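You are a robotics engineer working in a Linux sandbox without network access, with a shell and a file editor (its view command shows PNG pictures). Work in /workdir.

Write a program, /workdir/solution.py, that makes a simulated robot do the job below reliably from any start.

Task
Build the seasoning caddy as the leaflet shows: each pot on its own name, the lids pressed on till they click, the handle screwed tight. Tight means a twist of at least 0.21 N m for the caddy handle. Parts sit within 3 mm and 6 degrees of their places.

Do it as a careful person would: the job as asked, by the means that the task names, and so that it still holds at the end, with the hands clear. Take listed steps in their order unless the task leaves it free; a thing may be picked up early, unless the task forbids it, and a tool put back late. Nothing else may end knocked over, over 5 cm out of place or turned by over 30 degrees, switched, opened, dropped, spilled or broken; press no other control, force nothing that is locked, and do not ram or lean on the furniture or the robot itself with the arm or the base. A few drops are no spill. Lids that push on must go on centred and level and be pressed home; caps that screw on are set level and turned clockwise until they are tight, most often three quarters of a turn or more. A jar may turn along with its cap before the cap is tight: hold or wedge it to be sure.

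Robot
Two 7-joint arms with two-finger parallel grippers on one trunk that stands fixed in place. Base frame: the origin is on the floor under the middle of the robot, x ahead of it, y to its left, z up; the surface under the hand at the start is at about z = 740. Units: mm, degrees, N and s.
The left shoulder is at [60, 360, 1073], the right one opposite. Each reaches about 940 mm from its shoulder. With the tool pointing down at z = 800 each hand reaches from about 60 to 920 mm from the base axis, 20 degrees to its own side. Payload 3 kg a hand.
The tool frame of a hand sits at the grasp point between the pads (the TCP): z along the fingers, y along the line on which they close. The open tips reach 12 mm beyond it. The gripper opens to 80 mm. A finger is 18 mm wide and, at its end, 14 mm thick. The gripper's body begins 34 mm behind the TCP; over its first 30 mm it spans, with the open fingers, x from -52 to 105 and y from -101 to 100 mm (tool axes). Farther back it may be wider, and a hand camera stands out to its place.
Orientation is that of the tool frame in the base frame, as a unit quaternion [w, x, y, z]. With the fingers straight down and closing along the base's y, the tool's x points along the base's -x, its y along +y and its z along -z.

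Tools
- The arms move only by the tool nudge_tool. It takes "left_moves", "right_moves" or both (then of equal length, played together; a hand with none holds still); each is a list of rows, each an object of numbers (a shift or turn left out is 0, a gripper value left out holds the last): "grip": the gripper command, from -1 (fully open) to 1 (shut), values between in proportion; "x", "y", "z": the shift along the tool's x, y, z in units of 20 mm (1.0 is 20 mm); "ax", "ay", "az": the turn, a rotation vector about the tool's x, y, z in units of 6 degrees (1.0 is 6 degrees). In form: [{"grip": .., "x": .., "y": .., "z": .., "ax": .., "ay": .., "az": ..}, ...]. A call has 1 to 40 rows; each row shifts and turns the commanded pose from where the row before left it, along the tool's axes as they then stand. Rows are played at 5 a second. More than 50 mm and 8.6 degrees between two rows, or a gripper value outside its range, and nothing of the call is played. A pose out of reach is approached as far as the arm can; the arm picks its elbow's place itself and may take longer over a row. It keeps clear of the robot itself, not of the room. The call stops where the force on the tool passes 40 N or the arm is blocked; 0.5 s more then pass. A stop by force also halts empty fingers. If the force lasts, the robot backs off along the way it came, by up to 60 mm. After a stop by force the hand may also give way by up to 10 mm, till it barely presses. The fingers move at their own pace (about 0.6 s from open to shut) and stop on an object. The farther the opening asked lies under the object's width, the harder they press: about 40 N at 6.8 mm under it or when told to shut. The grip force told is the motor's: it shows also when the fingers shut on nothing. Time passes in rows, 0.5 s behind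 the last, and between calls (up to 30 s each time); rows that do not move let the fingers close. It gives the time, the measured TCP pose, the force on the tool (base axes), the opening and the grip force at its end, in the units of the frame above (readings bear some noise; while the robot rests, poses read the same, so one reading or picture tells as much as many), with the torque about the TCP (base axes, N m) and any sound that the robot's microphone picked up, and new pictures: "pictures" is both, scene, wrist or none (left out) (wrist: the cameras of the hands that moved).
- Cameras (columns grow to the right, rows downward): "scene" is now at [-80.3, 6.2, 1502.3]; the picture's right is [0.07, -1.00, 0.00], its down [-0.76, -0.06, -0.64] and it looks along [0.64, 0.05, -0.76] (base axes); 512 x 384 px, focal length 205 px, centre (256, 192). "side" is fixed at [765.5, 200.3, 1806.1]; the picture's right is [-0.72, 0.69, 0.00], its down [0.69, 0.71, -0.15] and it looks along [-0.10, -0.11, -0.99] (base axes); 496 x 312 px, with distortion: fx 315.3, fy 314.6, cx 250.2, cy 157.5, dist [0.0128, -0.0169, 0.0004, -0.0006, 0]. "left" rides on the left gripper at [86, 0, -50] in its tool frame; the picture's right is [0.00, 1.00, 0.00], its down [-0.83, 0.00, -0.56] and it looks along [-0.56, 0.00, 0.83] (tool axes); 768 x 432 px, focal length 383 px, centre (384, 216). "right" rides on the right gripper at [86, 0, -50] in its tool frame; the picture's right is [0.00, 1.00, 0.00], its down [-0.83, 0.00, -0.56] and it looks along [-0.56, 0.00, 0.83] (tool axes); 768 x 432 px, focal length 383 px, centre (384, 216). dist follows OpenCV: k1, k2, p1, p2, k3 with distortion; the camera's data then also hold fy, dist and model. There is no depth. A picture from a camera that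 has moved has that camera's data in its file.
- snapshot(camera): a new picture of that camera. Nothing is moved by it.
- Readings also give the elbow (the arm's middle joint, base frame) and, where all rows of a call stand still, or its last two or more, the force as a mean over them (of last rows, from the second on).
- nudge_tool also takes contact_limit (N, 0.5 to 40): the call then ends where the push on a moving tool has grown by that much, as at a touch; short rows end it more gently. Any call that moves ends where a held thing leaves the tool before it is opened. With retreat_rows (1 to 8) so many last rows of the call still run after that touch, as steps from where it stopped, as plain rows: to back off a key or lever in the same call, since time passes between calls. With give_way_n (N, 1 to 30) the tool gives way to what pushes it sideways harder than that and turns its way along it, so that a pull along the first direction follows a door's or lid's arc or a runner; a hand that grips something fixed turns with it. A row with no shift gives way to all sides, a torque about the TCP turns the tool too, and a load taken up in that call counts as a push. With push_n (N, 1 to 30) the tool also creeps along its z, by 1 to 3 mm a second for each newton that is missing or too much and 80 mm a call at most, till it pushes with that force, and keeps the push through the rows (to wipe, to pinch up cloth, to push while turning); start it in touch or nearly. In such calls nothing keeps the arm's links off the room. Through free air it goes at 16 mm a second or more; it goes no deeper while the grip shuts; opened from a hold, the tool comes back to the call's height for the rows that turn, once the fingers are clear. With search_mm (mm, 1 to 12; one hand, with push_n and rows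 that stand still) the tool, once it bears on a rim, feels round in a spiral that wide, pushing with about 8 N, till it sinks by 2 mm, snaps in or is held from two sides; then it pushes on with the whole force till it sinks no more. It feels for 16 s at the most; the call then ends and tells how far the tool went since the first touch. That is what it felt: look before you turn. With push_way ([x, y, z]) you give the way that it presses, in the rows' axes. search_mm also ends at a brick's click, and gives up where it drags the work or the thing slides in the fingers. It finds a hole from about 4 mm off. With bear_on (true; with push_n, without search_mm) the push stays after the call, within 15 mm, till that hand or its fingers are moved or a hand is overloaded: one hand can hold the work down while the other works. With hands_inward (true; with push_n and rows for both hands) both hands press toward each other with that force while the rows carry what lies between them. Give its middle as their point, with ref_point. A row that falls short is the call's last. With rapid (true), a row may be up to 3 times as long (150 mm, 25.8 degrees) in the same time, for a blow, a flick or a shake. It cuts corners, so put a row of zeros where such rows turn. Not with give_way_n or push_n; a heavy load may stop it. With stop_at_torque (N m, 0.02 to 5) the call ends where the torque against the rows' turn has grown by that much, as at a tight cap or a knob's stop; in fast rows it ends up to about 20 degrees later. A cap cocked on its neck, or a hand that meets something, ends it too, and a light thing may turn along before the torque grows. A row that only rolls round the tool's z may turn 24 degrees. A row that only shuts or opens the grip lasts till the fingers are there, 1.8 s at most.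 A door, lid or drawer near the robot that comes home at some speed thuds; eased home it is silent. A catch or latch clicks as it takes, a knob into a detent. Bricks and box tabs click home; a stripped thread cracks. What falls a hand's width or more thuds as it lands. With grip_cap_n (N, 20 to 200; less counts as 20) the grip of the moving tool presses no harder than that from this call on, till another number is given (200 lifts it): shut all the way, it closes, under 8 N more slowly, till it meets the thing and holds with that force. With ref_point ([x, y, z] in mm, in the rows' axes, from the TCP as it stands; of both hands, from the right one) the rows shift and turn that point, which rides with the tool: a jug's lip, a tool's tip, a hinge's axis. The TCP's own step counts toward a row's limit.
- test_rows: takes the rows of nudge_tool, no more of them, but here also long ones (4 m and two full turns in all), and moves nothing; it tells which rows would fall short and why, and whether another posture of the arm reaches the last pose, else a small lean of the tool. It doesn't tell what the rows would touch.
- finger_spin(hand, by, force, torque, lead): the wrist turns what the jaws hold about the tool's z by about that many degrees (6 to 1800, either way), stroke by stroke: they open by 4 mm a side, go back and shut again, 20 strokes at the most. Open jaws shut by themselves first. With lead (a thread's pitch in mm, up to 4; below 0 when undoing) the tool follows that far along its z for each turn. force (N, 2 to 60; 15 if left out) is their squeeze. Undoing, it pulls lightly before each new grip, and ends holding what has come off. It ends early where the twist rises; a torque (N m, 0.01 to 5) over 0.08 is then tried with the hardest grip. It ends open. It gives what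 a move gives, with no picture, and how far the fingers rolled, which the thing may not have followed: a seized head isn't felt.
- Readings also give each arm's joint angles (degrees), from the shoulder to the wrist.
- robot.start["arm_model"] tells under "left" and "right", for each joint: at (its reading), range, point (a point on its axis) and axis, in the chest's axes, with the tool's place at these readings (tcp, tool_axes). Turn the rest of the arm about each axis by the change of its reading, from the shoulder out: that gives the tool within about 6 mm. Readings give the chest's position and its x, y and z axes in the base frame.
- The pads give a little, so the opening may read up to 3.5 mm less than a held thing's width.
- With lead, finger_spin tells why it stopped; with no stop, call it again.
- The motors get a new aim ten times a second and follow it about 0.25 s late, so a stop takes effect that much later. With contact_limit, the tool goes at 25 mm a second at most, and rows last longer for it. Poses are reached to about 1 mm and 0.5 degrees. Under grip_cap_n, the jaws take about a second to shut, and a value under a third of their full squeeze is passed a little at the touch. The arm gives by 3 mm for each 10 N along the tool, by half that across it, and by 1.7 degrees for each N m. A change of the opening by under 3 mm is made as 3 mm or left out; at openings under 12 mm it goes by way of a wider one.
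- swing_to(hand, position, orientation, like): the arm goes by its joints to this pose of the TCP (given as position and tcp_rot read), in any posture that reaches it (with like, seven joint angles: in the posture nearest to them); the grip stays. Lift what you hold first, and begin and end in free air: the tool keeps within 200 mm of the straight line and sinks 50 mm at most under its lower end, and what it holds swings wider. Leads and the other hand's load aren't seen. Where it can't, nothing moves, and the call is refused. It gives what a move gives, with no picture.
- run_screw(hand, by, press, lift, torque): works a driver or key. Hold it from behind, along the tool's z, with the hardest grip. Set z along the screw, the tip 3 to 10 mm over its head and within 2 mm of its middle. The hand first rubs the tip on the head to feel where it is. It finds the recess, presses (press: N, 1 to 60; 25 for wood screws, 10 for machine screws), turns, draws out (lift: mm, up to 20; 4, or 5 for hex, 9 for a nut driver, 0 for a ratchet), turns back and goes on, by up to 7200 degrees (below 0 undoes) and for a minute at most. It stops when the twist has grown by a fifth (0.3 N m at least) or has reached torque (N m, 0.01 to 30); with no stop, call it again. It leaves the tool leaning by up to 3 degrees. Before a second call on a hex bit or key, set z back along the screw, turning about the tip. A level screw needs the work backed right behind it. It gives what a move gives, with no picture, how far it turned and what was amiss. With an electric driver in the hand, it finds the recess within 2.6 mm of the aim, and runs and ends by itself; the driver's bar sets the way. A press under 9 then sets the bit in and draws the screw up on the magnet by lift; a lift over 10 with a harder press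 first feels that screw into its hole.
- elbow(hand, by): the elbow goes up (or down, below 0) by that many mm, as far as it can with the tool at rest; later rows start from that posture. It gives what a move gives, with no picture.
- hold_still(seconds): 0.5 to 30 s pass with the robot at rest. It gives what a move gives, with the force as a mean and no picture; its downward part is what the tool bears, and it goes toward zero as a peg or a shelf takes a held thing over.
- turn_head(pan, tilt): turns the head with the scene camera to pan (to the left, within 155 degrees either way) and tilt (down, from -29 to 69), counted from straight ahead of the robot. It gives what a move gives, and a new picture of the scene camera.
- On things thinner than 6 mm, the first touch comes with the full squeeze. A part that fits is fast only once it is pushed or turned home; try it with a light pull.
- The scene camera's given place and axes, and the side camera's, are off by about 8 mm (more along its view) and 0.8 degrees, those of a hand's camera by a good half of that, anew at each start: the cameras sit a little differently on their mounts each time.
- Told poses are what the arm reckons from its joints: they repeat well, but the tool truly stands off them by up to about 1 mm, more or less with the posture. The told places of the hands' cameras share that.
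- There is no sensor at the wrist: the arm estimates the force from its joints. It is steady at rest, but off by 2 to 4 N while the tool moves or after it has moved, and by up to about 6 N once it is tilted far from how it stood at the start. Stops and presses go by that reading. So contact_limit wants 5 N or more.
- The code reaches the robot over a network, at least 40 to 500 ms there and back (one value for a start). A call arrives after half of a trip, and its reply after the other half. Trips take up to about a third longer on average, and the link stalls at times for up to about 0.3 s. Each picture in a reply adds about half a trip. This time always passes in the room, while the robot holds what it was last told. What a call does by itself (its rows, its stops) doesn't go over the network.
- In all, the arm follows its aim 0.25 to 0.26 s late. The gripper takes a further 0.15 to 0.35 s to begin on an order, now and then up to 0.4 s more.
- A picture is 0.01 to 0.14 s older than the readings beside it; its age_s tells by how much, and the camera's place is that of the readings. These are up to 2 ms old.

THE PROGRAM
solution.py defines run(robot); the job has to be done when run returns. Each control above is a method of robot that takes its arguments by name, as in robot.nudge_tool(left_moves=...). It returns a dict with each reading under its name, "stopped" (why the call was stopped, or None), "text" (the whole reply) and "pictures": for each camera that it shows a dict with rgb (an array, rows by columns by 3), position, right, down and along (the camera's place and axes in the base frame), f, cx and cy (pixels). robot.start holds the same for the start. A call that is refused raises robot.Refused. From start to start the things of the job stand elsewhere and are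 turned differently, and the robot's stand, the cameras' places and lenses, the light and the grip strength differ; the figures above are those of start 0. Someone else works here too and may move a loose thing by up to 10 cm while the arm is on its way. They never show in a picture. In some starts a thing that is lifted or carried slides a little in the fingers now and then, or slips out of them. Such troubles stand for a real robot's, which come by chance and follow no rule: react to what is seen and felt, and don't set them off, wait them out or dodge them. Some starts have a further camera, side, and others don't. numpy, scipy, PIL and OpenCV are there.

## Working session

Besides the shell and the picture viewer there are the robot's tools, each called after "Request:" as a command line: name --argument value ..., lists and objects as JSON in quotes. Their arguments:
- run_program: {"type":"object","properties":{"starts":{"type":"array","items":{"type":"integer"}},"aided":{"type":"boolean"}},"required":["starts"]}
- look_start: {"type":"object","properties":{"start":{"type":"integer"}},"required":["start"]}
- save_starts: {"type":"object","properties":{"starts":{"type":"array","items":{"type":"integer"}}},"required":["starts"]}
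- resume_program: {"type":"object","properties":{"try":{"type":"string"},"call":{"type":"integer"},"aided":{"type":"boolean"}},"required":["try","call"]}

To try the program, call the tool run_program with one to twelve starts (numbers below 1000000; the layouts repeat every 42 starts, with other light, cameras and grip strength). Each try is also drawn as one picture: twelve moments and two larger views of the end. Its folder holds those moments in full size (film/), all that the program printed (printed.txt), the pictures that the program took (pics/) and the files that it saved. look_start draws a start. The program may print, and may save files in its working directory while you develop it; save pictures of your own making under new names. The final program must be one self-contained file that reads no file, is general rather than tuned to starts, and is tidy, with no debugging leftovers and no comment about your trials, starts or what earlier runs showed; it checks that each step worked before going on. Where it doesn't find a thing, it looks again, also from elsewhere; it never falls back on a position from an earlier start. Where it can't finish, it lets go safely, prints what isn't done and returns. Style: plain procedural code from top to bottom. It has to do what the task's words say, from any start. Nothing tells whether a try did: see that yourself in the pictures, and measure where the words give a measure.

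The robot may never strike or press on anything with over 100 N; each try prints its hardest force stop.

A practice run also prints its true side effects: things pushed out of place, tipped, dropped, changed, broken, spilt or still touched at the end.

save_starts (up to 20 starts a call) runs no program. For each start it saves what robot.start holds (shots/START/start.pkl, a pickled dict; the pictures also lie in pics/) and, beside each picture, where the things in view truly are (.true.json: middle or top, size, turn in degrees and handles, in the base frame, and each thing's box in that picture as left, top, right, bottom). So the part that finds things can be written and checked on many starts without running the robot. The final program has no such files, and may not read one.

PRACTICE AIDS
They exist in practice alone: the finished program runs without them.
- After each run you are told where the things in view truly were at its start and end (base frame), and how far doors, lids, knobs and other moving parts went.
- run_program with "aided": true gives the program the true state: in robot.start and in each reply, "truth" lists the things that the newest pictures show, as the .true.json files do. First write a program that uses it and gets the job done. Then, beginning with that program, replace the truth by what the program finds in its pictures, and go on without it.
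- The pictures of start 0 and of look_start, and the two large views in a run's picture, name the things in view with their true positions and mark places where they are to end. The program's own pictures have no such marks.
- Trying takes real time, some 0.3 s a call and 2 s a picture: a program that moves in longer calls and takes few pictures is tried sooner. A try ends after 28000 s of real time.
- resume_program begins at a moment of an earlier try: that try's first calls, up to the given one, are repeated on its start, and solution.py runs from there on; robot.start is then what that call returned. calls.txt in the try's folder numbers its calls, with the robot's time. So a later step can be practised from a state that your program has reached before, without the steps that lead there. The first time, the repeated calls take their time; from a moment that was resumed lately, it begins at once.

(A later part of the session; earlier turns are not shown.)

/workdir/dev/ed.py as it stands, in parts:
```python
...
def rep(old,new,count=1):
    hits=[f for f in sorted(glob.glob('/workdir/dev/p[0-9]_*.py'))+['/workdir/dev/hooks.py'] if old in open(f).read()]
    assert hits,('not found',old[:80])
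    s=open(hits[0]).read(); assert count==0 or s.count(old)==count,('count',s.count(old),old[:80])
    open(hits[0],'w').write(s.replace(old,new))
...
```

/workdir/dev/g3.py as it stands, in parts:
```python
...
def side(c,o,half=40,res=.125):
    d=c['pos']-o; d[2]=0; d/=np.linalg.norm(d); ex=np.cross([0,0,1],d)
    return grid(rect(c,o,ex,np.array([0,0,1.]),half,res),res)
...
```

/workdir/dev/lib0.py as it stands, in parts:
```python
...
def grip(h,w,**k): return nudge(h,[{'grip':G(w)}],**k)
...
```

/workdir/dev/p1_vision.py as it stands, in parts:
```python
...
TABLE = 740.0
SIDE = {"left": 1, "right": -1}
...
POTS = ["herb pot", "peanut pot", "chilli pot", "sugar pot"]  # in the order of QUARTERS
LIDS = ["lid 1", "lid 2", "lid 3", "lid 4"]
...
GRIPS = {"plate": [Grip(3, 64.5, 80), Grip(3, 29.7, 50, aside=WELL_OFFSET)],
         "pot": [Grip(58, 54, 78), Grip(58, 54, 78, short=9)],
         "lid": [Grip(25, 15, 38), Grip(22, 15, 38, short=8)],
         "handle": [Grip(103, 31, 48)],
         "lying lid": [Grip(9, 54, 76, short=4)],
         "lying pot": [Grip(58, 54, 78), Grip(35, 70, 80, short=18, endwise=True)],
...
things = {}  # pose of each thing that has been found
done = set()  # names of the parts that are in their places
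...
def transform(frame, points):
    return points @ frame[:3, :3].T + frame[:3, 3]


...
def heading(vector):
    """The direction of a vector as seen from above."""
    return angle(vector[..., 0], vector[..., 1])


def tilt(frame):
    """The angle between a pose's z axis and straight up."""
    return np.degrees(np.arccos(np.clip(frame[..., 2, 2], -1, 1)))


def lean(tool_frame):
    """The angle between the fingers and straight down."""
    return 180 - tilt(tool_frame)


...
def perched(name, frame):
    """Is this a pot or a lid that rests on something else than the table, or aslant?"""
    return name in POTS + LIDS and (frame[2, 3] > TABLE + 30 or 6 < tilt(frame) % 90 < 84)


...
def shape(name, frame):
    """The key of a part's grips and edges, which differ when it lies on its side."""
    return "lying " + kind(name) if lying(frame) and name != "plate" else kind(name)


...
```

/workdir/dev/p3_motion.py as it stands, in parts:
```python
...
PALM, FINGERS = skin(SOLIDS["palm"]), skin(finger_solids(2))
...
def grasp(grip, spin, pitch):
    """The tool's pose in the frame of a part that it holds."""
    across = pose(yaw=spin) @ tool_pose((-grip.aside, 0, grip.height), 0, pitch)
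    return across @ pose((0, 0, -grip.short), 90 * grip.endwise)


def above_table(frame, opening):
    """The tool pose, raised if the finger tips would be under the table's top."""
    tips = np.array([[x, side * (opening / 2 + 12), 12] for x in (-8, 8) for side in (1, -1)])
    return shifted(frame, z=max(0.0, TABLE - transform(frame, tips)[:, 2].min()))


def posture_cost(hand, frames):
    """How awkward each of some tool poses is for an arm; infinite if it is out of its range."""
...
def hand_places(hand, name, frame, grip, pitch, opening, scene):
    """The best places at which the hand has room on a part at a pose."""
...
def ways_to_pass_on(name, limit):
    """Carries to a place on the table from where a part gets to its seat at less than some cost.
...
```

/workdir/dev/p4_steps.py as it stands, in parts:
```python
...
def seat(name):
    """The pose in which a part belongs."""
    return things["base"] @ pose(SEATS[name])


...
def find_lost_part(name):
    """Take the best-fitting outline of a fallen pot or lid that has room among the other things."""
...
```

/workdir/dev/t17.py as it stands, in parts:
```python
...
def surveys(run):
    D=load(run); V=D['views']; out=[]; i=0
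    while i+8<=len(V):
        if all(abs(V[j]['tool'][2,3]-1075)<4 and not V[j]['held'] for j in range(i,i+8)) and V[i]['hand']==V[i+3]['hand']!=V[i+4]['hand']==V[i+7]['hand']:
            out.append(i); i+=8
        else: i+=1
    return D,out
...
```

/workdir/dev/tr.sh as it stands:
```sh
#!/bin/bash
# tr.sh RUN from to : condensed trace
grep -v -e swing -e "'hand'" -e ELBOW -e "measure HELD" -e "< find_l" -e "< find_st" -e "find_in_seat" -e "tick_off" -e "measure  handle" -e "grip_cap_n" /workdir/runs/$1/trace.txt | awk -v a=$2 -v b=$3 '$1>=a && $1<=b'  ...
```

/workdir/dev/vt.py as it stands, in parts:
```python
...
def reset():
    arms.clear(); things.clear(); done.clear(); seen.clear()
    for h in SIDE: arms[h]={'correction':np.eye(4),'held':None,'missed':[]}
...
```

```bash
cd /workdir/dev; cat p1_vision.py
```

```text
"""Build the seasoning caddy: well plate, four pots, four lids, handle.

The hand cameras survey the table and are calibrated on the caddy's base. Then, in the leaflet's
order, each part is measured from close by, picked, felt into its seat, made fast and looked at.
After any mishap the table is surveyed again. A part that can't go straight to its seat is first
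stood up or brought nearer.

Lengths are in mm and angles in degrees. A pose is a 4x4 matrix; the frame of a
part has its origin in the middle of its underside and z along its axis.
"""
from collections import namedtuple
from functools import lru_cache
from itertools import product

import cv2
import numpy as np
from numpy.lib.stride_tricks import sliding_window_view
from scipy.ndimage import gaussian_filter, map_coordinates
from scipy.optimize import least_squares
from scipy.spatial.transform import Rotation

TABLE = 740.0
SIDE = {"left": 1, "right": -1}
SHOULDER = {"left": np.array([60, 360, 1073]), "right": np.array([60, -360, 1073])}
OTHER = {"left": "right", "right": "left"}
QUARTERS = [(1, 1), (-1, 1), (-1, -1), (1, -1)]
POTS = ["herb pot", "peanut pot", "chilli pot", "sugar pot"]  # in the order of QUARTERS
LIDS = ["lid 1", "lid 2", "lid 3", "lid 4"]
STEPS = [["plate"], POTS, LIDS, ["handle"]]
PARTS = sum(STEPS, [])
WELL_OFFSET, WELL_RADIUS, PIN_OFFSET = 42.0, 27.75, 73.0

# Where the parts belong, in the frame of the base.
SEATS = {"plate": (0, 0, 36), "handle": (0, 0, 39),
         **{name: (i * WELL_OFFSET, j * WELL_OFFSET, z) for names, z in ((POTS, 7), (LIDS, 70))
            for name, (i, j) in zip(names, QUARTERS)}}

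# Log colour ratios (red/green, green/blue), counted from those of the table.
COLOURS = {"table": (0, 0), "grey": (-0.61, -0.12), "green": (-0.95, 0.56),
           "yellow": (-0.37, 0.6), "red": (0.35, 0.07), "wood": (-0.17, 0.28)}
FILLING = dict(zip(POTS, ["green", "yellow", "red", "grey"]))

# Rounded boxes: x, y, bottom, top, half length, half width, corner radius.
SOLIDS = {
    "base": [(0, 0, 0, 4.5, 84, 84, 10), (0, 0, 0, 36, 7.5, 7.5, 7.5), (0, 0, 0, 52, 3, 3, 3)]
    + [(i * PIN_OFFSET, j * PIN_OFFSET, 0, 43, 5.3, 5.3, 5.3) for i, j in QUARTERS],
    "plate": [(0, 0, 0, 3, 84, 84, 10)],
    "pot": [(0, 0, 0, 70, 27, 27, 27)],
    "lid": [(0, 0, 0, 12, 27, 27, 27), (0, 0, 0, 28, 7.5, 7.5, 7.5)],
    "handle": [(0, 0, 0, 2, 12, 12, 12), (0, 0, 0, 115, 5, 5, 5), (0, 0, 92, 112, 16, 16, 16)],
    "leaflet": [(150, 0, -200, 300, 150, 214, 0)],
    "wall": [(0, 0, 0, 2000, 2000, 100, 0)],
    "palm": [(0, 0, -110, -34, 22, 102, 8), (-37, 0, -110, -58, 15, 35, 4),
             (85, 0, -85, -36, 20, 48, 6), (45, 0, -95, -55, 25, 25, 4),
             (0, 0, -260, -110, 58, 58, 58)],
}

# Where a part can be gripped, how wide it is there, and the opening to come in with. A part that
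# is hard to reach is taken short, by the finger tips, and the plate aside, by its nearer wells.
# A part that lies with no room at its sides is taken endwise.
Grip = namedtuple("Grip", "height width opening short aside endwise", defaults=[0, 0, False])
GRIPS = {"plate": [Grip(3, 64.5, 80), Grip(3, 29.7, 50, aside=WELL_OFFSET)],
         "pot": [Grip(58, 54, 78), Grip(58, 54, 78, short=9)],
         "lid": [Grip(25, 15, 38), Grip(22, 15, 38, short=8)],
         "handle": [Grip(103, 31, 48)],
         "lying lid": [Grip(9, 54, 76, short=4)],
         "lying pot": [Grip(58, 54, 78), Grip(35, 70, 80, short=18, endwise=True)],
         "lying handle": [Grip(103, 31, 48), Grip(60, 10, 30), Grip(36, 10, 30),
                          Grip(102, 28, 46, short=18, endwise=True)]}

# A part in the hand: its pose in the tool frame, its width there, the hand's spin on it.
Held = namedtuple("Held", "name pose width spin")

# A place of the hand on a part, and a planned carry. Spins turn the hand about the part's axis,
# the pitch leans it on the part.
Place = namedtuple("Place", "cost spin yaw lean")
Way = namedtuple("Way", "cost hand grip pitch pick_spin target drop_spin")

# An arm's joint angles, the distance from its shoulder to its wrist, and its elbow's place.
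Posture = namedtuple("Posture", "joints reach elbow")

arms = {}  # per hand: commanded pose, camera correction, what it holds, grasps that failed
things = {}  # pose of each thing that has been found
done = set()  # names of the parts that are in their places
fast = set()  # names of the lids that have clicked, and of the handle once it is tight
seen = {}  # the latest survey
link = {}  # the robot, its latest readings, and how many clicks and knocks there have been


# ---------------------------------------------------------------- geometry

def pose(position=(0, 0, 0), yaw=0.0, pitch=0.0, roll=0.0):
    """Pose turned by yaw about z; a positive pitch tips its z axis back from its x axis."""
    result = np.eye(4)
    result[:3, :3] = Rotation.from_euler("ZYX", [yaw, -pitch, roll], degrees=True).as_matrix()
    result[:3, 3] = position
    return result


def tool_pose(position, yaw=0.0, pitch=0.0, roll=0.0):
    """Fingers down, camera behind them as seen along yaw; pitch leans the fingers ahead."""
    return pose(position, yaw, pitch, roll) @ np.diag([-1.0, 1, -1, 1])


def small_step(values):
    """Pose made of a shift and a rotation vector."""
    result = np.eye(4)
    result[:3, :3] = Rotation.from_rotvec(values[3:], degrees=True).as_matrix()
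    result[:3, 3] = values[:3]
    return result


def step_between(first, second):
    """Shift and rotation vector from one pose to another, along the axes of the first."""
    step = np.linalg.inv(first) @ second
    return np.r_[step[:3, 3], Rotation.from_matrix(step[:3, :3]).as_rotvec(degrees=True)]


def shifted(frame, x=0.0, y=0.0, z=0.0):
    """The pose moved along the axes of the robot's base."""
    return pose((x, y, z)) @ frame


def transform(frame, points):
    return points @ frame[:3, :3].T + frame[:3, 3]


def unit(vectors):
    return vectors / (np.linalg.norm(vectors, axis=-1, keepdims=True) + 1e-9)


def dot(first, second):
    return (first * second).sum(-1)


def angle(x, y):
    return np.degrees(np.arctan2(y, x))


def heading(vector):
    """The direction of a vector as seen from above."""
    return angle(vector[..., 0], vector[..., 1])


def tilt(frame):
    """The angle between a pose's z axis and straight up."""
    return np.degrees(np.arccos(np.clip(frame[..., 2, 2], -1, 1)))


def lean(tool_frame):
    """The angle between the fingers and straight down."""
    return 180 - tilt(tool_frame)


def lying(frame):
    return tilt(frame) > 52


def perched(name, frame):
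    """Is this a pot or a lid that rests on something else than the table, or aslant?"""
    return name in POTS + LIDS and (frame[2, 3] > TABLE + 30 or 6 < tilt(frame) % 90 < 84)


def kind(name):
    """Which of the SOLIDS a thing is."""
    return next(key for key in SOLIDS if key in name)


def shape(name, frame):
    """The key of a part's grips and edges, which differ when it lies on its side."""
    return "lying " + kind(name) if lying(frame) and name != "plate" else kind(name)


def finger_solids(gap):
    """Both fingers as rounded boxes in the tool frame."""
    return [(0, side * (gap / 2 + thick / 2), bottom, top, half, thick / 2, 2)
            for side in (1, -1)
            for bottom, top, half, thick in ((0, 12, 9, 16), (-12, 0, 10, 22), (-34, -12, 11, 28))]


def solid_distance(points, solids):
    """Signed distance from points to the nearest of some rounded boxes."""
    nearest = np.full(points.shape[:-1], np.inf)
    for x, y, bottom, top, length, width, radius in solids:
        dx = abs(points[..., 0] - x) - length + radius
        dy = abs(points[..., 1] - y) - width + radius
        flat = np.hypot(dx.clip(0), dy.clip(0)) + np.maximum(dx, dy).clip(None, 0) - radius
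        dz = abs(points[..., 2] - (top + bottom) / 2) - (top - bottom) / 2
        gap = np.hypot(flat.clip(0), dz.clip(0)) + np.maximum(flat, dz).clip(None, 0)
        nearest = np.minimum(nearest, gap)
    return nearest


def distance(points, scene):
    """Signed distance from points to the nearest of some things, given as {name: pose}."""
    nearest = np.full(points.shape[:-1], np.inf)
    for name, frame in scene.items():
        local = transform(np.linalg.inv(frame), points)
        gap = solid_distance(local, SOLIDS[kind(name)])
        if name == "plate":
            from_well = np.linalg.norm(abs(local[..., :2]) - WELL_OFFSET, axis=-1)
            gap = np.maximum(gap, WELL_RADIUS - from_well)
        nearest = np.minimum(nearest, gap)
    return nearest


def skin(solids):
    """Points on the surface of some rounded boxes."""
    points = []
    for solid in solids:
        x, y, bottom, top, length, width, radius = solid
        spans = (-length, length), (-width, width), (bottom, top)
        axes = [np.linspace(low, high, int((high - low) / 13) + 2) for low, high in spans]
        grid = np.stack(np.meshgrid(*axes), -1).reshape(-1, 3)
        inner = np.array([length, width]) - radius
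        core = grid[:, :2].clip(-inner, inner)
        beyond = grid[:, :2] - core
        reach = np.linalg.norm(beyond, axis=1, keepdims=True).clip(None, radius)
        grid[:, :2] = core + unit(beyond) * reach + (x, y)
        points.append(grid[solid_distance(grid, [solid]) > -1])
    return np.vstack(points)


# ---------------------------------------------------------------- pictures

def make_view(hand, picture, tool_frame, gap):
    """A hand camera's picture with its pose, colour classes and edge channels."""
    rgb = picture["rgb"].astype(np.float32)
    soft = cv2.GaussianBlur(rgb, (0, 0), 0.8) + 4
    chroma = np.log(soft[..., :2] / soft[..., 1:])
    reddish = chroma[..., 0] > 0.42
    table = arms[hand].setdefault("table colour", np.median(chroma[reddish], axis=0))
    likeness = {name: np.exp(-((chroma - table - centre) ** 2).sum(2) / 0.034)
                for name, centre in COLOURS.items()}
    total = sum(likeness.values()) + 0.02
    colours = {name: value / total for name, value in likeness.items()}
    level = np.median(soft[..., 0][reddish]) if reddish.any() else 128.0
    colours["black"] = colours["grey"] * (4 - 4.5 * soft[..., 0] / level).clip(0, 1)
    steel = rgb[..., 2] - rgb[..., 0] * np.exp(-table.sum())
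    wood = rgb[..., 1] - rgb[..., 2] * np.exp(table[1] + 0.3)
    camera = np.eye(4)
    axes = np.column_stack([picture["right"], picture["down"], picture["along"]])
    camera[:3, :3] = Rotation.from_matrix(axes).as_matrix()
    camera[:3, 3] = picture["position"]
    channels = np.array([steel, 2 * wood], np.float32) * 100 / level
    lines = cv2.morphologyEx(channels[0], cv2.MORPH_TOPHAT, np.ones((7, 7)))
    colours["line"] = np.tanh(lines / 20)
    slopes = np.array([gaussian_filter(channels, (0, 1, 1), order)
                       for order in ((0, 0, 1), (0, 1, 0))])
    colours["edge"] = np.tanh((np.hypot(*slopes[:, 0]) / 3) ** 2)
    down, right = np.meshgrid(*[np.linspace(0, 1, size) for size in rgb.shape[:2]], indexing="ij")
    return {"hand": hand, "tool": tool_frame, "gap": gap, "told": camera, "f": picture["f"],
            "centre": np.array([picture["cx"], picture["cy"]]) - 0.5,
            "size": np.array(rgb.shape[1::-1]), "slopes": slopes,
            "colours": {name: np.uint8(255 * share) for name, share in colours.items()},
            "past fingers": np.uint8(255 * ((down < 0.75) | (abs(right - 0.5) < 0.13)))}


def camera_pose(view):
    """The camera's given pose with the correction that was learned for it."""
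    return view["told"] @ arms[view["hand"]]["correction"]


def project(view, points):
    """The pixels at which a view shows points."""
    local = transform(np.linalg.inv(camera_pose(view)), points)
    return view["f"] * local[..., :2] / local[..., 2:].clip(1) + view["centre"]


# ---------------------------------------------------------------- measuring by edges

STEEL, WOOD, DARK = range(3)  # what an edge is bright in on the part's side


def ring(radius, z, centre=(0, 0), sense=1, tube=0.0, end=0, channel=STEEL):
    """Edge samples: point, tangent (material on its left), tube radius, end, channel."""
    angles = np.linspace(0, 2 * np.pi, int(np.clip(2.5 * radius, 10, 64)), endpoint=False)
    return [(centre[0] + radius * np.cos(a), centre[1] + radius * np.sin(a), z,
             -sense * np.sin(a), sense * np.cos(a), 0, tube, end, channel) for a in angles]


def square(half, z):
    """Edge samples along the straight sides of a square."""
    return [(half * i - t * j, half * j + t * i, z, -j, i, 0, 0, 0, 0)
            for i, j in ((1, 0), (0, 1), (-1, 0), (0, -1)) for t in np.linspace(-62, 62, 32)]


def shaft(radius, bottom, top, channel=STEEL):
    """Edge samples on both flanks of a cylinder."""
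    return [(0, 0, z, 0, 0, sense, radius, 0, channel)
            for sense in (1, -1) for z in np.arange(bottom, top, 2.0)]


def rounded_end(radius, z, tube, end, channel=STEEL):
    """Edge samples on the rounded top (end 1) or bottom (end -1) of a cylinder."""
    return [row for sense in (1, -1)
            for row in ring(radius - tube, z - end * tube, (0, 0), sense, tube, end, channel)]


def holes(radius, z, offset, quarters=QUARTERS):
    """Edge samples round a hole in each of some quarters."""
    return [row for i, j in quarters for row in ring(radius, z, (i * offset, j * offset), -1)]


RIM = ring(25.6, 68.9, tube=1.5) + ring(25.6, 68.9, sense=-1, tube=1.5)
KNOB = shaft(15.8, 94, 111, WOOD) + rounded_end(15.8, 116, 5, 1, WOOD)
LID_KNOB = (shaft(7.5, 15, 26, DARK) + rounded_end(7.5, 28, 1.5, 1, DARK)
            + rounded_end(7.5, 13, 0, -1, DARK))
EDGES = {
    "base": holes(26.2, 7, WELL_OFFSET, QUARTERS[:3]) + square(83.3, 7),
    "plate": holes(WELL_RADIUS, 3, WELL_OFFSET) + holes(3.3, 3, PIN_OFFSET) + square(84, 3),
    "pot": RIM,
    "lid": ring(26.65, 9.4),
    "handle": ring(12, 2) + KNOB + rounded_end(15.8, 91.5, 2, -1, WOOD),
    "lying handle": shaft(4.2, 22, 84) + KNOB + rounded_end(12, 0, 1.5, -1),
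    "lying pot": RIM,
    "lying lid": rounded_end(26.65, 8.5, 0, 1) + rounded_end(22.2, 0, 0, -1),
}


def outline(name, frame, view, scene):
    """The part's edges that this view shows: points, outward directions (part frame), channels."""
    with_knob = shape(name, frame) == "lid" and perched(name, frame) and view["gap"] > 20
    edges = np.array(EDGES[shape(name, frame)] + (2 * LID_KNOB if with_knob else []), float)
    eye = camera_pose(view)[:3, 3]
    rays = transform(np.linalg.inv(frame), eye) - edges[:, :3]
    outward = unit(np.cross(edges[:, 3:6], rays))
    points = edges[:, :3] + outward * edges[:, 6:7]
    on_hull = ((outward[:, :2] * edges[:, :2]).sum(1) > 0) & (outward[:, 2] * edges[:, 7] > 0)
    pixels = project(view, transform(frame, points))
    keep = ((edges[:, 7] == 0) | on_hull) & ((pixels > 6) & (pixels < view["size"] - 7)).all(1)
    if name in POTS:
        keep &= points @ frame[2, :3] > 0  # of a lying pot's rim, only the upper half is clear
    points, outward, channels = points[keep], outward[keep], edges[keep, 8].astype(int)
    start = transform(frame, points + 1.5 * outward)
    sight = start[:, None] + np.linspace(0.015, 0.9, 90)[:, None] * (eye - start)[:, None]
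    blockers = {other: place for other, place in scene.items()
                if other != name and kind(other) not in ("wall", "leaflet")}
    if kind(name) in ("base", "handle"):
        blockers[name] = frame
    in_tool = transform(np.linalg.inv(view["tool"]), sight)
    free = np.minimum(distance(sight, blockers),
                      solid_distance(in_tool, finger_solids(view["gap"]))).min(1) > 0
    return points[free], outward[free], channels[free]


def edge_strength(slopes, channels, pixels, normals):
    """How steeply the picture falls along the normals at pixels of shape (edges, places, 2)."""
    planes = np.broadcast_to(channels[:, None] == WOOD, pixels.shape[:2])
    where = [planes, pixels[..., 1], pixels[..., 0]]
    downhill = normals * np.where(channels == DARK, 1, -1)[:, None]
    return sum(map_coordinates(slope, where, order=1) * downhill[:, axis, None]
               for axis, slope in enumerate(slopes))


def match_edges(name, frame, view, scene, window, search):
    """Pair outline points with edges of the picture, after a shift of up to search mm."""
    points, outward, channels = outline(name, frame, view, scene)
    pixels = project(view, transform(frame, points))
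    across = project(view, transform(frame, points + outward)) - pixels
    normals = unit(across)
    if search and len(points):
        steps = np.linspace(-search, search, 31) * np.median(np.linalg.norm(across, axis=1))
        shifts = np.stack(np.meshgrid(steps, steps), -1).reshape(-1, 2)
        blurred = gaussian_filter(view["slopes"], (0, 0, 2, 2))
        votes = edge_strength(blurred, channels, pixels[:, None] + shifts, normals)
        pixels = pixels + shifts[np.tanh(votes / 2).sum(0).argmax()]
    offsets = np.arange(-window, window + 0.1, 0.25)
    probes = pixels[:, None] + offsets[:, None] * normals[:, None]
    strength = edge_strength(view["slopes"], channels, probes, normals).clip(0)
    peak = (strength * np.exp(-(offsets / window) ** 2)).argmax(1)
    hump = strength ** 4 * (abs(offsets - offsets[peak, None]) < 1.6)
    found = pixels + normals * (hump @ offsets / (hump.sum(1) + 1e-9))[:, None]
    return points, found, normals, np.tanh(strength[np.arange(len(peak)), peak] / 3)


def measure(name, guess, views, scene, spread, search=8.0):
    """Fit a part's outline to views. spread: how far its shifts and turns may be off.

    Gives the pose and the share of the visible outline that lies on edges of the pictures.
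    """
    pivot = pose((0, 0, 0 if name == "base" else GRIPS[kind(name)][0].height))

    def placed(step):
        return guess @ pivot @ small_step(step) @ np.linalg.inv(pivot)

    def misses(step):
        frame = placed(step)
        return np.concatenate([((project(view, transform(frame, points)) - found) * normals).sum(1)
                               for view, (points, found, normals, _) in zip(views, matches)])

    def residuals(step):
        softened = np.arcsinh(misses(step) * 8 / window)
        return np.r_[weight * softened * np.sqrt(40 / len(weight)), step / spread]

    values = np.zeros(6)
    for window, shift in ((8, search), (5, 0), (3, 0), (3, 0)):
        matches = [match_edges(name, placed(values), view, scene, window, shift) for view in views]
        weight = np.concatenate([match[3] for match in matches])
        if len(weight) < 20:
            return guess, 0.0
        values = least_squares(residuals, values, method="lm", max_nfev=150).x
    return placed(values), np.mean((abs(misses(values)) < 1.5) & (weight > 0.4))
```

```bash
cd /workdir/dev; cat p2_find.py; cat build.sh off.py t35.py
```

```text
# ---------------------------------------------------------------- finding things

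# The table is mapped in square cells; MAP holds the x and y of each.
CELL = 2.5
MAP = np.dstack(np.mgrid[240:1100:CELL, -800:800:CELL])


@lru_cache(maxsize=48)
def layer(colour, z):
    """Map of how much a colour shows at a height over the table, as a mean over the survey."""
    x, y = MAP[0, 0]
    cells = np.array([[0, CELL, x], [CELL, 0, y], [0, 0, TABLE + z], [0, 0, 1]])
    sums = np.zeros((2, *MAP.shape[:2]), np.float32)
    for view in seen["views"]:
        lens = np.c_[np.eye(3, 2) * view["f"], np.r_[view["centre"], 1], np.zeros(3)]
        to_pixels = lens @ np.linalg.inv(camera_pose(view)) @ cells
        sums += [cv2.warpPerspective(share & view["past fingers"], to_pixels, MAP.shape[1::-1],
                                     flags=cv2.INTER_LINEAR | cv2.WARP_INVERSE_MAP)
                 for share in (view["colours"][colour], 255)]
    return sums[0] / (sums[1] + 1)


def patch(inner, outer, x=0.0, y=0.0):
    """Points that fill a ring or a disc."""
    grid = np.stack(np.meshgrid(*[np.arange(-outer, outer + 0.1, 1.25)] * 2), -1).reshape(-1, 2)
    radius = np.linalg.norm(grid, axis=1)
    return grid[(radius >= inner) & (radius <= outer)] + (x, y)


def strip(x_from, x_to, y_from, y_to):
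    """Points that fill a rectangle."""
    grid = np.meshgrid(np.arange(x_from, x_to + 0.1, 1.25), np.arange(y_from, y_to + 0.1, 1.25))
    return np.stack(grid, -1).reshape(-1, 2)


def clear_of(taken, room):
    """Mask of the map's cells on the table that keep some room from things."""
    on_table = cv2.blur(layer("table", 3) + layer("red", 3), (121, 121)) > 0.25
    free = distance(np.dstack([MAP, np.full(MAP.shape[:2], TABLE + 3)]), taken) > room
    return on_table & free & (MAP[..., 0] < 1040)


def around(frame, radius):
    """Mask of the map's cells near a pose."""
    return np.linalg.norm(MAP - frame[:2, 3], axis=2) < radius


def rate(means, pattern):
    """Score from how much of each piece's colour shows, against the share that is expected.

    A share below zero asks for any other colour.
    """
    parts = [np.minimum(mean / share if share > 0 else (1 - mean) / -share, 1.15)
             for mean, (*_, share) in zip(means, pattern)]
    return (np.min(parts, axis=0) + np.mean(parts, axis=0)) / 2


def best_match(pattern, yaws, allowed=True):
    """Score and place of a pattern of pieces (colour, height, points, share)."""
    best = (-1.0, None)
    for yaw in yaws:
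        means = []
        for colour, z, points, _ in pattern:
            cells = np.rint(points @ pose(yaw=yaw)[:2, :2].T / CELL).astype(int)
            half = abs(cells).max()
            kernel = np.zeros((2 * half + 1,) * 2, np.float32)
            np.add.at(kernel, tuple((cells + half).T), 1 / len(cells))
            means.append(cv2.filter2D(layer(colour, z), -1, kernel, borderType=cv2.BORDER_CONSTANT))
        score = rate(means, pattern) * allowed
        cell = np.unravel_index(score.argmax(), score.shape)
        if score[cell] > best[0]:
            best = (score[cell], pose((*MAP[cell], TABLE), yaw))
    return best


def tilted_matches(pattern, pitches, heights, area, taken, room):
    """Some matches for a pattern of pieces (colour, points in space, share) that is tilted any way.
    Its middle is in an area of the map, between two heights, and keeps some room from things."""
    window, margin = np.ix_(area.any(1), area.any(0)), 19
    levels = np.arange(heights[0], heights[1] + 1, CELL)
    spots = np.stack([np.insert(MAP[window], 2, TABLE + z, axis=2) for z in levels], 2)
    allowed = area[window][..., None] & (distance(spots, taken) > room)
    moved = {}  # per colour: its layers, moved by every offset within the margin
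    for colour in {piece[0] for piece in pattern}:
        stack = [np.pad(layer(colour, levels[0] + CELL * level)[window], margin)
                 for level in range(-margin, len(levels) + margin)]
        moved[colour] = sliding_window_view(np.dstack(stack), allowed.shape)
    best = {}  # per small block of space
    for turn in (pose(yaw=yaw, pitch=pitch) for pitch in pitches
                 for yaw in range(0, 360, 30 if pitch < 25 else 12)):
        means = []
        for colour, points, _ in pattern:
            cells = np.rint(transform(turn, points) / CELL).astype(int) + margin
            means.append(sum(moved[colour][tuple(cell)] for cell in cells) / len(cells))
        score = rate(means, pattern) * allowed
        spot = spots[np.unravel_index(score.argmax(), score.shape)]
        if score.max() > best.get(tuple(spot // 12), [0])[0]:
            best[tuple(spot // 12)] = score.max(), shifted(turn, *spot)
    return sorted(best.values(), key=lambda match: -match[0])[:20]


def sheet():
    """Points on the metal of the plate."""
    points = strip(-81, 81, -81, 81)
    return points[np.linalg.norm(abs(points) - WELL_OFFSET, axis=1) > 30]


def mark(name, x=0.0, y=0.0, z=0.0):
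    """The piece of a pattern by which an upright part shows from above."""
    colour, height, points = {"plate": ("grey", 3, sheet()), "lid": ("black", 22, patch(0, 5)),
                              "pot": (FILLING.get(name), 53, patch(0, 13)),
                              "handle": ("wood", 104, patch(0, 12))}[kind(name)]
    return colour, round(z) + height, points + (x, y), 0.9


def find_base():
    """The four coloured discs with the grey cross between them."""
    discs = [(FILLING[pot], 7, patch(17, 25, i * WELL_OFFSET, j * WELL_OFFSET), 0.8)
             for pot, (i, j) in zip(POTS, QUARTERS)]
    cross = np.vstack([strip(-80, 80, -12, 12), strip(-12, 12, -80, 80)])
    return best_match(discs + [("grey", 7, cross, 1)], range(0, 360, 6))


def find_plate(taken):
    """A grey square with four open wells, on the table or on a low rest."""
    wells = np.vstack([patch(0, 26, i * WELL_OFFSET, j * WELL_OFFSET) for i, j in QUARTERS])
    border = strip(-94, 94, -94, 94)
    border = border[abs(border).max(1) > 87]
    matches = []
    for z in (3, 12, 17):
        score, frame = best_match([("grey", z, sheet(), 1), ("grey", z, wells, -1),
                                   ("grey", z, border, -1)], range(0, 90, 5), clear_of(taken, 40))
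        matches.append((score, shifted(frame, z=z - 3)))
    return max(matches, key=lambda match: match[0])


def find_fallen_plate(taken, base):
    """Some matches, the best first, for a plate that rests on anything, level or aslant: its
    middle hole between four bare ribs."""
    ribs = np.vstack([strip(-60, 60, -6, 6), strip(-6, 6, -60, 60)])
    ribs = ribs[np.linalg.norm(ribs, axis=1) > 11]
    rims = np.vstack([patch(24, 31, i * WELL_OFFSET, j * WELL_OFFSET) for i, j in QUARTERS])
    room, off_base, matches = clear_of(taken, 50), ~around(base, 20), []
    for z in range(5, 80, 5):
        pattern = [("edge", z, patch(0, 4), 0.8), ("edge", z, ribs, -0.9),
                   ("edge", z, patch(9, 20), -0.9), ("edge", z, rims, 0.35), ("grey", z, ribs, 1)]
        score, frame = best_match(pattern, range(0, 90, 6), room & (off_base | (z > 30)))
        matches.append((score, shifted(frame, z=z - 3)))
    best = sorted(matches, key=lambda match: -match[0])[:5]
    return best + [(score, frame @ pose(yaw=yaw, pitch=25) @ pose(yaw=-yaw))
                   for score, frame in best if frame[2, 3] > TABLE + 25
                   for yaw in range(0, 360, 60)]


def find_standing_pot(name, taken):
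    """Some matches, the best first, for the bright ring of a pot's rim around its filling."""
    pattern = [("line", 69, patch(24.5, 26.5), 0.5), ("line", 69, patch(12, 20), -0.8),
               ("line", 69, patch(31, 35), -0.8), mark(name)]
    room, matches = clear_of(taken, 15), []
    for _ in range(3):
        matches.append(best_match(pattern, [0], room))
        room &= ~around(matches[-1][1], 25)
    return matches


def find_lying_pot(name, taken):
    """Some matches, the best first, for the bright arc of a pot's rim and the body behind it.
    The red filling is too like the table, so there the arc of the pot's bottom has to do."""
    def arc(x, offsets):
        return np.array([[x, side * y] for y in offsets for side in (1, -1)])

    rim = [("line", 52, arc(0, (1, 4, 7, 10)), 0.65), ("line", 47, arc(0, (13, 15, 17, 19)), 0.6),
           ("line", 39, arc(0, (21, 23, 24)), 0.45), ("line", 52, strip(6, 10, -10, 10), -0.95)]
    body = [(FILLING[name], 42, strip(-62, -42, -14, 14), 0.5),
            ("table", 24, strip(-62, -20, 10, 22), -1),
            ("table", 24, strip(-62, -20, -22, -10), -1)]
    if FILLING[name] == "red":
        body = [("line", 52, arc(-68, (1, 4, 7, 10)), 0.25)]
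    rim_room, body_room, matches = clear_of(taken, 0), clear_of(taken, 8), []
    for yaw in range(0, 360, 18):
        from_middle = np.rint(pose(yaw=yaw)[:2, 0] * 40 / CELL).astype(int)
        matches.append(best_match(rim + body, (yaw - 6, yaw, yaw + 6),
                                  rim_room & np.roll(body_room, from_middle, (0, 1))))
    return [(score, frame @ pose((-69, 0, 27), pitch=-90))
            for score, frame in sorted(matches, key=lambda match: -match[0])[:4]]


def find_lid(taken):
    """A grey disc with a black knob."""
    return best_match([("grey", 9, patch(12, 25), 1), ("grey", 9, patch(30, 35), -1),
                       mark("lid")], [0], clear_of(taken, 15))


def find_fallen(name, taken, base):
    """Some matches for a pot or a lid that has come to rest anyhow on or against the caddy, and
    for a lid on its back anywhere."""
    def hoops(*sizes):
        return np.vstack([np.array(ring(radius, z - middle))[::3, :3] for radius, z in sizes])

    middle, near, pitches = 35 if name in POTS else 21, around(base, 150), range(0, 100, 10)
    if name in POTS:
        core = hoops((4, 10), (4, 25), (4, 43))
        pattern = [("line", hoops((25.5, 69)), 0.55), ("line", hoops((19, 69), (32, 69)), -0.85),
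                   ("grey", core, -1) if FILLING[name] == "red" else (FILLING[name], core, 0.8)]
        matches = tilted_matches(pattern, pitches, (25, 105), near, taken, 18)
    else:
        top = [("black", hoops((4, 19), (4, 25)), 0.95), ("black", hoops((18, 11)), -0.7),
               ("edge", hoops((26.6, 10)), 0.8), ("edge", hoops((17, 11)), -0.7)]
        back = [("grey", hoops((18, 1), (24, 8)), 1), ("grey", hoops((34, 7)), -1)]
        matches = (tilted_matches(top, pitches, (20, 115), near, taken, 6)
                   + tilted_matches(back, [137], (10, 10), clear_of(taken, 10), {}, 0))
    return [(score, frame @ pose((0, 0, -middle))) for score, frame in matches]


def find_lying_handle(taken):
    """A wooden knob with a thin grey rod beside it."""
    beside = np.vstack([strip(-80, -20, 10, 15), strip(-80, -20, -15, -10)])
    score, frame = best_match([("wood", 16, strip(-13, 13, -13, 13), 0.85),
                               ("grey", 16, strip(-95, -18, -3, 3), 0.8), ("grey", 16, beside, -1),
                               ("wood", 16, patch(25, 30), -0.9)],
                              range(0, 360, 5), clear_of(taken, 0))
    return score, frame @ pose((-102, 0, 12), pitch=-87.7)


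def find_standing_handle(taken):
    """A wooden knob high over a small grey flange."""
    return best_match([("wood", 110, patch(0, 14), 0.7), ("wood", 98, patch(0, 14), 0.8),
                       ("wood", 104, patch(30, 36), -0.9), ("grey", 3, patch(8, 11), 0.5)],
                      [0], clear_of(taken, 10))


def find_leaflet():
    """The foot of the leaflet, which leans back from there."""
    sides = np.vstack([strip(-2, 6, 217, 225), strip(-2, 6, -225, -217)])
    score, frame = best_match([("grey", 3, strip(4, 16, -200, 200), 1), ("grey", 3, sides, -1),
                               ("grey", 3, strip(-14, -4, -200, 200), -1)], range(-12, 13, 2))
    return score, frame @ pose(pitch=-27)


def find_walls():
    """Whatever lies beyond the table's left and right edges counts as a wall."""
    on_table = (layer("table", 3) + layer("red", 3))[(MAP[:, 0, 0] > 520) & (MAP[:, 0, 0] < 850)]
    across = MAP[0, on_table.mean(0) > 0.6, 1]
    if len(across):
        things["left wall"] = pose((0, across.max() + 100, 0))
        things["right wall"] = pose((0, across.min() - 100, 0))


def find_caddy(former):
    """The base with the plate and whatever else is in place, near where it was."""
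    pattern = [mark("plate", z=36)]
    for pot, lid in zip(POTS, LIDS):
        top = lid if lid in done else pot
        discs = (FILLING[pot], 7, patch(0, 25, *SEATS[pot][:2]), 0.3)
        pattern.append(mark(top, *SEATS[top]) if top in done else discs)
    return best_match(pattern, heading(former[:2, 0]) + np.arange(-40, 41, 4), around(former, 130))


def find_in_seat(name, place):
    """A part in, or loosely on, a seat of the caddy."""
    z = place[2, 3] - TABLE
    score, frame = best_match([mark(name, z=z)], [heading(place[:2, 0])],
                              around(place, 35 if name in LIDS else 3))
    return score, shifted(frame, z=z)
#!/bin/bash
cd /workdir; cat dev/p[0-9]_*.py > solution.py; [ "$1" = final ] || cat dev/hooks.py >> solution.py
python3 -c "import solution" && wc -l solution.py
exec(open('t17.py').read().split("if __na"+"me")[0])
def odd_things(D,i):
    T={}
    for j in range(i,i+8):
        for t in D['views'][j]['truth'] or []: T[t['name'],tuple(np.round(np.array(t['centre'])/8))]=t
    return [t for (n,_),t in T.items() if ('lid' in n and (t['tilt']>8 or not (abs(t['centre'][2]-754)<2 or abs(t['centre'][2]-824)<2))) or (n.endswith('pot') and not (t['tilt']<3 and t['centre'][2]<784) and not (t['tilt']>87 and t['centre'][2]<769))]
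CASES=[('047_start2026',97,'sugar pot'),('047_start2026',139,'sugar pot'),('047_start2029',22,'chilli pot'),('047_start2031',58,'peanut pot'),('047_start2035',22,'herb pot'),('047_start2035',66,'herb pot'),
 ('046_start2023',77,'lid'),('046_start2024',76,'lid'),('046_start2027',44,'lid'),('046_start2028',55,'lid'),('046_start2028',70,'lid'),('046_start2033',44,'lid')]
exec(open('off.py').read())
for run,s in [('048_start2038',107),('048_start2041',66),('048_start2041',107),('048_start2039',90)]:
    reset(); D=load(run); d=D['views'][s+13]; use(D,range(s,s+13)); done.update(d['done']); things.update(d['things'])
    if s==107 and '41' in run: things.pop('lid 4')
    for name in LIDS:
        if name in things and name not in done and perched(name,things[name]):
            T=things[name]; t0=time.time(); W_=ways_to_pass_on(name,150); print(run,s,name,transform(T,np.array([0,0,14.])),round(tilt(T)),len(W_),f'{time.time()-t0:.0f}s')
            shown=set()
            for w in W_:
                if w[1:4] not in shown and len(shown)<4: shown.add(w[1:4]); print('   ',round(w.cost),w.hand,w.grip.endwise,w.pitch,w.target[:3,3],round(heading(w.target[:2,0])),'leans',round(lean(T@grasp(w.grip,w.pick_spin,w.pitch))),round(lean(w.target@grasp(w.grip,w.drop_spin,w.pitch))))
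```

```bash
cd /workdir/dev; cat > e70.py <<'EOF'
from ed import *
rep('''    """Is this a pot or a lid that rests on something else than the table, or aslant?"""
    return name in POTS + LIDS and (frame[2, 3] > TABLE + 30 or 6 < tilt(frame) % 90 < 84)
''','''    """Is this a pot or a lid that doesn't rest squarely on the table? A pot may lie on its side."""
    square = tilt(frame) < 6 or (name in POTS and abs(tilt(frame) - 90) < 6)
    return name in POTS + LIDS and (frame[2, 3] > TABLE + 30 or not square)
'''.replace("square =","level =").replace("not square","not level"))
rep('''After any mishap the table is surveyed again. A part that can't go straight to its seat is first
stood up or brought nearer.

Lengths are in mm and angles in degrees. A pose is a 4x4 matrix; the frame of a
part has its origin in the middle of its underside and z along its axis.
''','''After any mishap the table is surveyed again. A part that has fallen, or can't go straight to its
seat for another reason, is first stood on a free spot of the table.

Lengths are in mm and angles in degrees. A pose is a 4x4 matrix; the frame of a part has its
origin in the middle of its underside and z along its axis.
''')
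EOF
python3 e70.py; cat ed.py; cat t17.py; ./build.sh; ls ../runs | tail; ./tr.sh 050_start2042 0 100000 | tail -40
```

```text
import glob
def rep(old,new,count=1):
    hits=[f for f in sorted(glob.glob('/workdir/dev/p[0-9]_*.py'))+['/workdir/dev/hooks.py'] if old in open(f).read()]
    assert hits,('not found',old[:80])
    s=open(hits[0]).read(); assert count==0 or s.count(old)==count,('count',s.count(old),old[:80])
    open(hits[0],'w').write(s.replace(old,new))
def fn(name,new):
    """replace a whole top-level function"""
    import re
    for f in sorted(glob.glob('/workdir/dev/p[0-9]_*.py')):
        s=open(f).read(); m=re.search(r'^def '+name+r'\(.*?(?=^\n\n\S|\Z)',s,re.S|re.M)
        if m:
            new=new.strip('\n')
            open(f,'w').write(s[:m.start()]+(new+'\n' if new else '')+(s[m.end():] if new else s[m.end():].lstrip('\n'))); return
    raise KeyError(name)
exec(open('vt.py').read())
import os
def surveys(run):
    D=load(run); V=D['views']; out=[]; i=0
    while i+8<=len(V):
        if all(abs(V[j]['tool'][2,3]-1075)<4 and not V[j]['held'] for j in range(i,i+8)) and V[i]['hand']==V[i+3]['hand']!=V[i+4]['hand']==V[i+7]['hand']:
            out.append(i); i+=8
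        else: i+=1
    return D,out
def truths(D,i):
    T={}
    for j in range(i,i+8):
        for t in D['views'][j]['truth'] or []: T[t['name']]=t
    return T
if __name__=='__main__':
  for run in sorted(os.listdir('../runs')):
    if os.path.exists(f'../runs/{run}/dbg.pkl'):
        D,S=surveys(run); print(run,S,end=' | ')
1776 solution.py
048_start2040
048_start2041
049_start2042
049_start2043
049_start2044
049_start2045
050_start2042
050_start2043
050_start2044
050_start2045
   530  < pick = True
   534    . l 9   [ 581.1  -75.4 1000.1] F [0.9, -0.3, -1.6] M -0.3 gap 0.0 29.8 stopped in row 9 (left hand): the held thing left the tool; the commanded pose is now the measured one {'hear
   535    . l 1 -0.25  [ 581.2  -75.5 1000.2] F [0.7, -0.7, -1.7] M -0.29 gap 50.2 0.1  
   537  DROP lid 1
   537  > survey
   538     . l 1 -1.0  [ 581.2  -75.3 1044.9] F [1.4, 0.0, -1.5] M -0.27 gap 79.9 0.1  
   550     . r 1 -1.0  [ 400.4 -399.8 1075.1] F [-1.8, -1.9, 0.0] M -0.14 gap 79.6 0.2  
   562   measure  base #63 q0.95 step [ 0.1  0.  -0.   0.  -0.   0.1] at [753.4 -36.6 766. ] tilt 0.0
   562   < find_plate {} = (0.95 <[ 635.  -262.5  754. ] y5.0 t0.0>)
   562   measure  plate #63 q1.00 step [ 1.   0.  -1.  -0.  -0.2 -1.4] at [ 636.  -262.4  754.5] tilt 0.2
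   562   measure  herb pot #63 q0.99 step [-3.7 -0.9  0.3 -0.   0.   0. ] at [751.3 136.6 775.3] tilt 0.0
   562   measure  peanut pot #63 q0.98 step [-3.  -1.2  0.3  0.  -0.   0. ] at [537.  268.7 775.3] tilt 0.0
   562   measure  chilli pot #63 q0.97 step [-5.  -1.5  0.3 -0.  -0.   0. ] at [902.5 271.  775.3] tilt 0.0
   562   measure  sugar pot #63 q0.91 step [ 1.6  1.4  0.3 -0.   0.  -0. ] at [804.1 341.4 775.3] tilt 0.0
   562   measure  lid 1 #63 q1.00 step [ 1.6 -1.1 -0.3  0.  -0.   0. ] at [531.6  26.4 753.7] tilt 0.0
   562   measure  lid 2 #63 q1.00 step [ 0.3  0.7 -0.3  0.  -0.  -0. ] at [477.8 -46.8 753.7] tilt 0.0
   562   measure  lid 3 #63 q1.00 step [ 1.5 -0.9 -0.3  0.  -0.  -0. ] at [581.5 -73.4 753.7] tilt 0.0
   600   > find_lost_part lid 4
   600    < find_fallen lid 4 = ((0.68 <[878.3   1.  832.5] y162.3 t90.0>) (0.65 <[874.8  -5.7 836.4] y168.0 t80.0>) (0.64 <[869.3  -2.2 845.3] y-132.0 t70.0>) (0.63 <[878.3 -24.7 828.9] y-1
   600    measure  lid 4 #63 q0.26 step [-2.  -1.7  0.5  6.  -2.8 -0.2] at [892.8  -1.9 829.8] tilt 92.8
   600    measure  lid 4 #63 q0.23 step [ 4.1 -4.3 -1.9  1.4  4.5 -0. ] at [886.4  -3.4 843.6] tilt 75.5
   600    measure  lid 4 #63 q0.22 step [-6.   0.1  2.8  4.2  0.9  0.2] at [880.4  11.6 845.6] tilt 69.1
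   600    measure  lid 4 #63 q0.27 step [-4.1  0.5 -0.8  5.3 -3.3 -0.1] at [888.9 -15.9 826.3] tilt 83.3
   600    measure  lid 4 #63 q0.17 step [ 2.2  3.8 -0.8  4.5 -5.   0.1] at [873.7   2.3 851.9] tilt 65.1
   600    measure  lid 4 #63 q0.26 step [-7.9 -1.8 -0.6 -3.6  5.4 -0.1] at [885.9  14.3 840. ] tilt 24.8
   600    measure  lid 4 #63 q0.20 step [ 1.6 -0.5 -0.3 16.6 -0.8  0.6] at [867.1   7.9 853.6] tilt 71.6
   600    measure  lid 4 #63 q0.30 step [-4.2  1.6  1.9 -4.2  9.9 -0.4] at [839.6 -64.  754.7] tilt 30.4
   600    measure  lid 4 #63 q0.28 step [ 1.2  1.5  2.9  5.4 -0.5 -0.5] at [894.4   3.4 837.5] tilt 40.8
   600    measure  lid 4 #63 q0.16 step [ 4.   4.8 -2.9  1.3 -7.   0. ] at [ 868.6 -111.   807.3] tilt 97.0
   600    measure  lid 4 #63 q0.18 step [-1.1 -1.1 -0.8  0.3 -6.1  0.1] at [872.5   3.7 849.9] tilt 96.1
   600    measure  lid 4 #63 q0.68 step [  0.9   0.6  -2.2   0.4 -23.    1.3] at [ 442.2 -198.3  754.4] tilt 160.0
   600    measure  lid 4 #63 q0.69 step [  7.9   0.   -2.4  -8.6 -24.5  -2.8] at [ 441.1 -200.1  759.4] tilt 159.5
   600    measure  lid 4 #63 q0.55 step [  4.4  -1.2   0.2  -5.  -25.5  -0.6] at [ 443.2 -198.2  754.9] tilt 161.9
   600    measure  lid 4 #63 q0.70 step [  2.9   1.8  -7.1  10.5 -25.7  -2.5] at [ 440.9 -200.2  759.3] tilt 160.7
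   600    measure  lid 4 #63 q0.99 step [ -2.9   1.   -6.   -2.  -43.8   1. ] at [ 443.3 -198.6  753.8] tilt 178.3
   600    measure  lid 4 #63 q0.99 step [ -3.5   1.3  -6.6  -2.  -42.7   0.1] at [ 443.3 -198.6  753.8] tilt 178.2
   600    measure  lid 4 #63 q0.53 step [ 5.2 -0.1  0.  -0.5 -3.7 -0.9] at [ 441.8 -198.9  758.1] tilt 140.7
   600    measure  lid 4 #63 q0.99 step [ -3.5   4.2  -6.5  -1.7 -41.7   0.3] at [ 443.3 -198.6  753.7] tilt 178.1
   600    measure  lid 4 #63 q0.69 step [  3.3   0.7  -1.3  -5.6 -24.2   2.8] at [ 443.5 -198.5  755.3] tilt 160.8
   600  < survey = None
```

```bash
cd /workdir/dev; cat > t37.py <<'EOF'
exec(open('off.py').read())
run='050_start2042'
D,S=surveys(run); print(S,len(D['views']))
reset(); s=S[-1]; d=D['views'][-1]; use(D,range(s,len(D['views']))); done.update(d['done']); things.update(d['things'])
print(list(things))
done.update(['plate']+POTS)
for n in ['plate']+POTS: things[n]=seat(n)
name='lid 4'
find_lost_part(name)
T=things[name]; t0=time.time(); print(perched(name,T),shape(name,T)); W_=ways_to_pass_on(name,150); print(run,s,name,transform(T,np.array([0,0,14.])),round(tilt(T)),len(W_),f'{time.time()-t0:.0f}s')
shown=set()
for w in W_:
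    if w[1:4] not in shown and len(shown)<4: shown.add(w[1:4]); print('   ',round(w.cost),w.hand,w.grip.endwise,w.pitch,w.target[:3,3],round(heading(w.target[:2,0])),'leans',round(lean(T@grasp(w.grip,w.pick_spin,w.pitch))),round(lean(w.target@grasp(w.grip,w.drop_spin,w.pitch))))
EOF
python3 t37.py; awk 'length>100' p[1-4]_*.py
```

```text
[0, 18, 33, 48, 63] 76
['left wall', 'right wall', 'leaflet', 'base', 'plate', 'herb pot', 'peanut pot', 'chilli pot', 'sugar pot', 'lid 1', 'lid 2', 'lid 3', 'handle']
True lying lid
050_start2042 63 lid 4 [ 443.3  -198.61  753.7 ] 178 0 10s
```

```bash
cd /workdir/dev; cat >> t37.py <<'EOF'
grip=GRIPS['lying lid'][0]
for hand in SIDE:
  for pitch in (114,122,-114,-122,130,-130):
    pl=hand_places(hand,name,T,grip,pitch,grip.opening,things)
    spins=np.arange(0,360,15)
    poses=np.array([above_table(T@grasp(grip,sp,pitch),grip.opening) for sp in spins])
    c=posture_cost(hand,poses)
    rooms=[round(transform(g,PALM)[:,2].min()-TABLE-14) for g in poses]
    print(hand,pitch,pl,'\n  ',np.round(c).tolist(),rooms[:3])
EOF
python3 t37.py
```

```text
[0, 18, 33, 48, 63] 76
['left wall', 'right wall', 'leaflet', 'base', 'plate', 'herb pot', 'peanut pot', 'chilli pot', 'sugar pot', 'lid 1', 'lid 2', 'lid 3', 'handle']
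True lying lid
050_start2042 63 lid 4 [ 443.3  -198.61  753.7 ] 178 0 11s
left 114 [] 
   [inf, inf, inf, inf, inf, inf, inf, inf, inf, inf, inf, inf, inf, inf, inf, inf, inf, inf, inf, inf, inf, inf, inf, inf] [-20, -20, -20]
left 122 [] 
   [inf, inf, inf, inf, inf, inf, inf, inf, inf, inf, inf, inf, inf, inf, inf, inf, inf, inf, inf, inf, inf, inf, inf, inf] [-9, -9, -9]
left -114 [] 
   [inf, inf, inf, inf, inf, inf, inf, inf, inf, inf, inf, inf, inf, inf, inf, inf, inf, inf, inf, inf, inf, inf, inf, inf] [-74, -73, -73]
left -122 [] 
   [inf, inf, inf, inf, inf, inf, inf, inf, inf, inf, inf, inf, inf, inf, inf, inf, inf, inf, inf, inf, inf, inf, inf, inf] [-62, -61, -61]
left 130 [] 
   [inf, inf, inf, inf, inf, inf, inf, inf, inf, inf, inf, inf, inf, inf, inf, inf, inf, inf, inf, inf, inf, inf, inf, inf] [2, 2, 2]
left -130 [] 
   [inf, inf, inf, inf, inf, inf, inf, inf, inf, inf, inf, inf, inf, inf, inf, inf, inf, inf, inf, inf, inf, inf, inf, inf] [-48, -48, -47]
right 114 [] 
   [63.0, 64.0, 64.0, inf, inf, inf, inf, inf, inf, 63.0, 63.0, 62.0, 61.0, 61.0, 60.0, 60.0, 60.0, 59.0, 59.0, 60.0, 61.0, 61.0, 62.0, 62.0] [-20, -20, -20]
right 122 [] 
   [59.0, 60.0, 60.0, inf, inf, inf, inf, inf, inf, 59.0, 59.0, 58.0, 57.0, 57.0, 56.0, 56.0, 56.0, 55.0, 55.0, 56.0, 56.0, 57.0, 58.0, 58.0] [-9, -9, -9]
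right -114 [] 
   [inf, inf, inf, inf, 77.0, 71.0, 70.0, 72.0, 76.0, 81.0, 87.0, 96.0, 108.0, 123.0, 142.0, inf, inf, inf, inf, inf, inf, 154.0, 153.0, 146.0] [-74, -73, -73]
right -122 [] 
   [inf, inf, inf, inf, 86.0, 79.0, 76.0, 76.0, 79.0, 82.0, 87.0, 94.0, 104.0, 117.0, 133.0, inf, inf, inf, inf, inf, inf, 160.0, 159.0, inf] [-62, -61, -61]
right 130 [Place(cost=np.float64(61.16678605821582), spin=np.float64(224.4307503865717), yaw=np.float64(62.63040999333049), lean=np.float64(48.08450399872021)), Place(cost=np.float64(61.76938180426568), spin=np.float64(236.4307503865717), yaw=np.float64(51.081101513795915), lean=np.float64(48.127572289120195))] 
   [55.0, 56.0, 56.0, inf, inf, inf, inf, inf, inf, 56.0, 55.0, 54.0, 54.0, 53.0, 52.0, 52.0, 52.0, 51.0, 51.0, 52.0, 53.0, 53.0, 54.0, 55.0] [2, 2, 2]
right -130 [] 
   [inf, inf, inf, inf, 95.0, 87.0, 82.0, 81.0, 82.0, 83.0, 86.0, 91.0, 99.0, 109.0, 120.0, inf, inf, inf, inf, inf, inf, 165.0, inf, inf] [-48, -48, -47]
```

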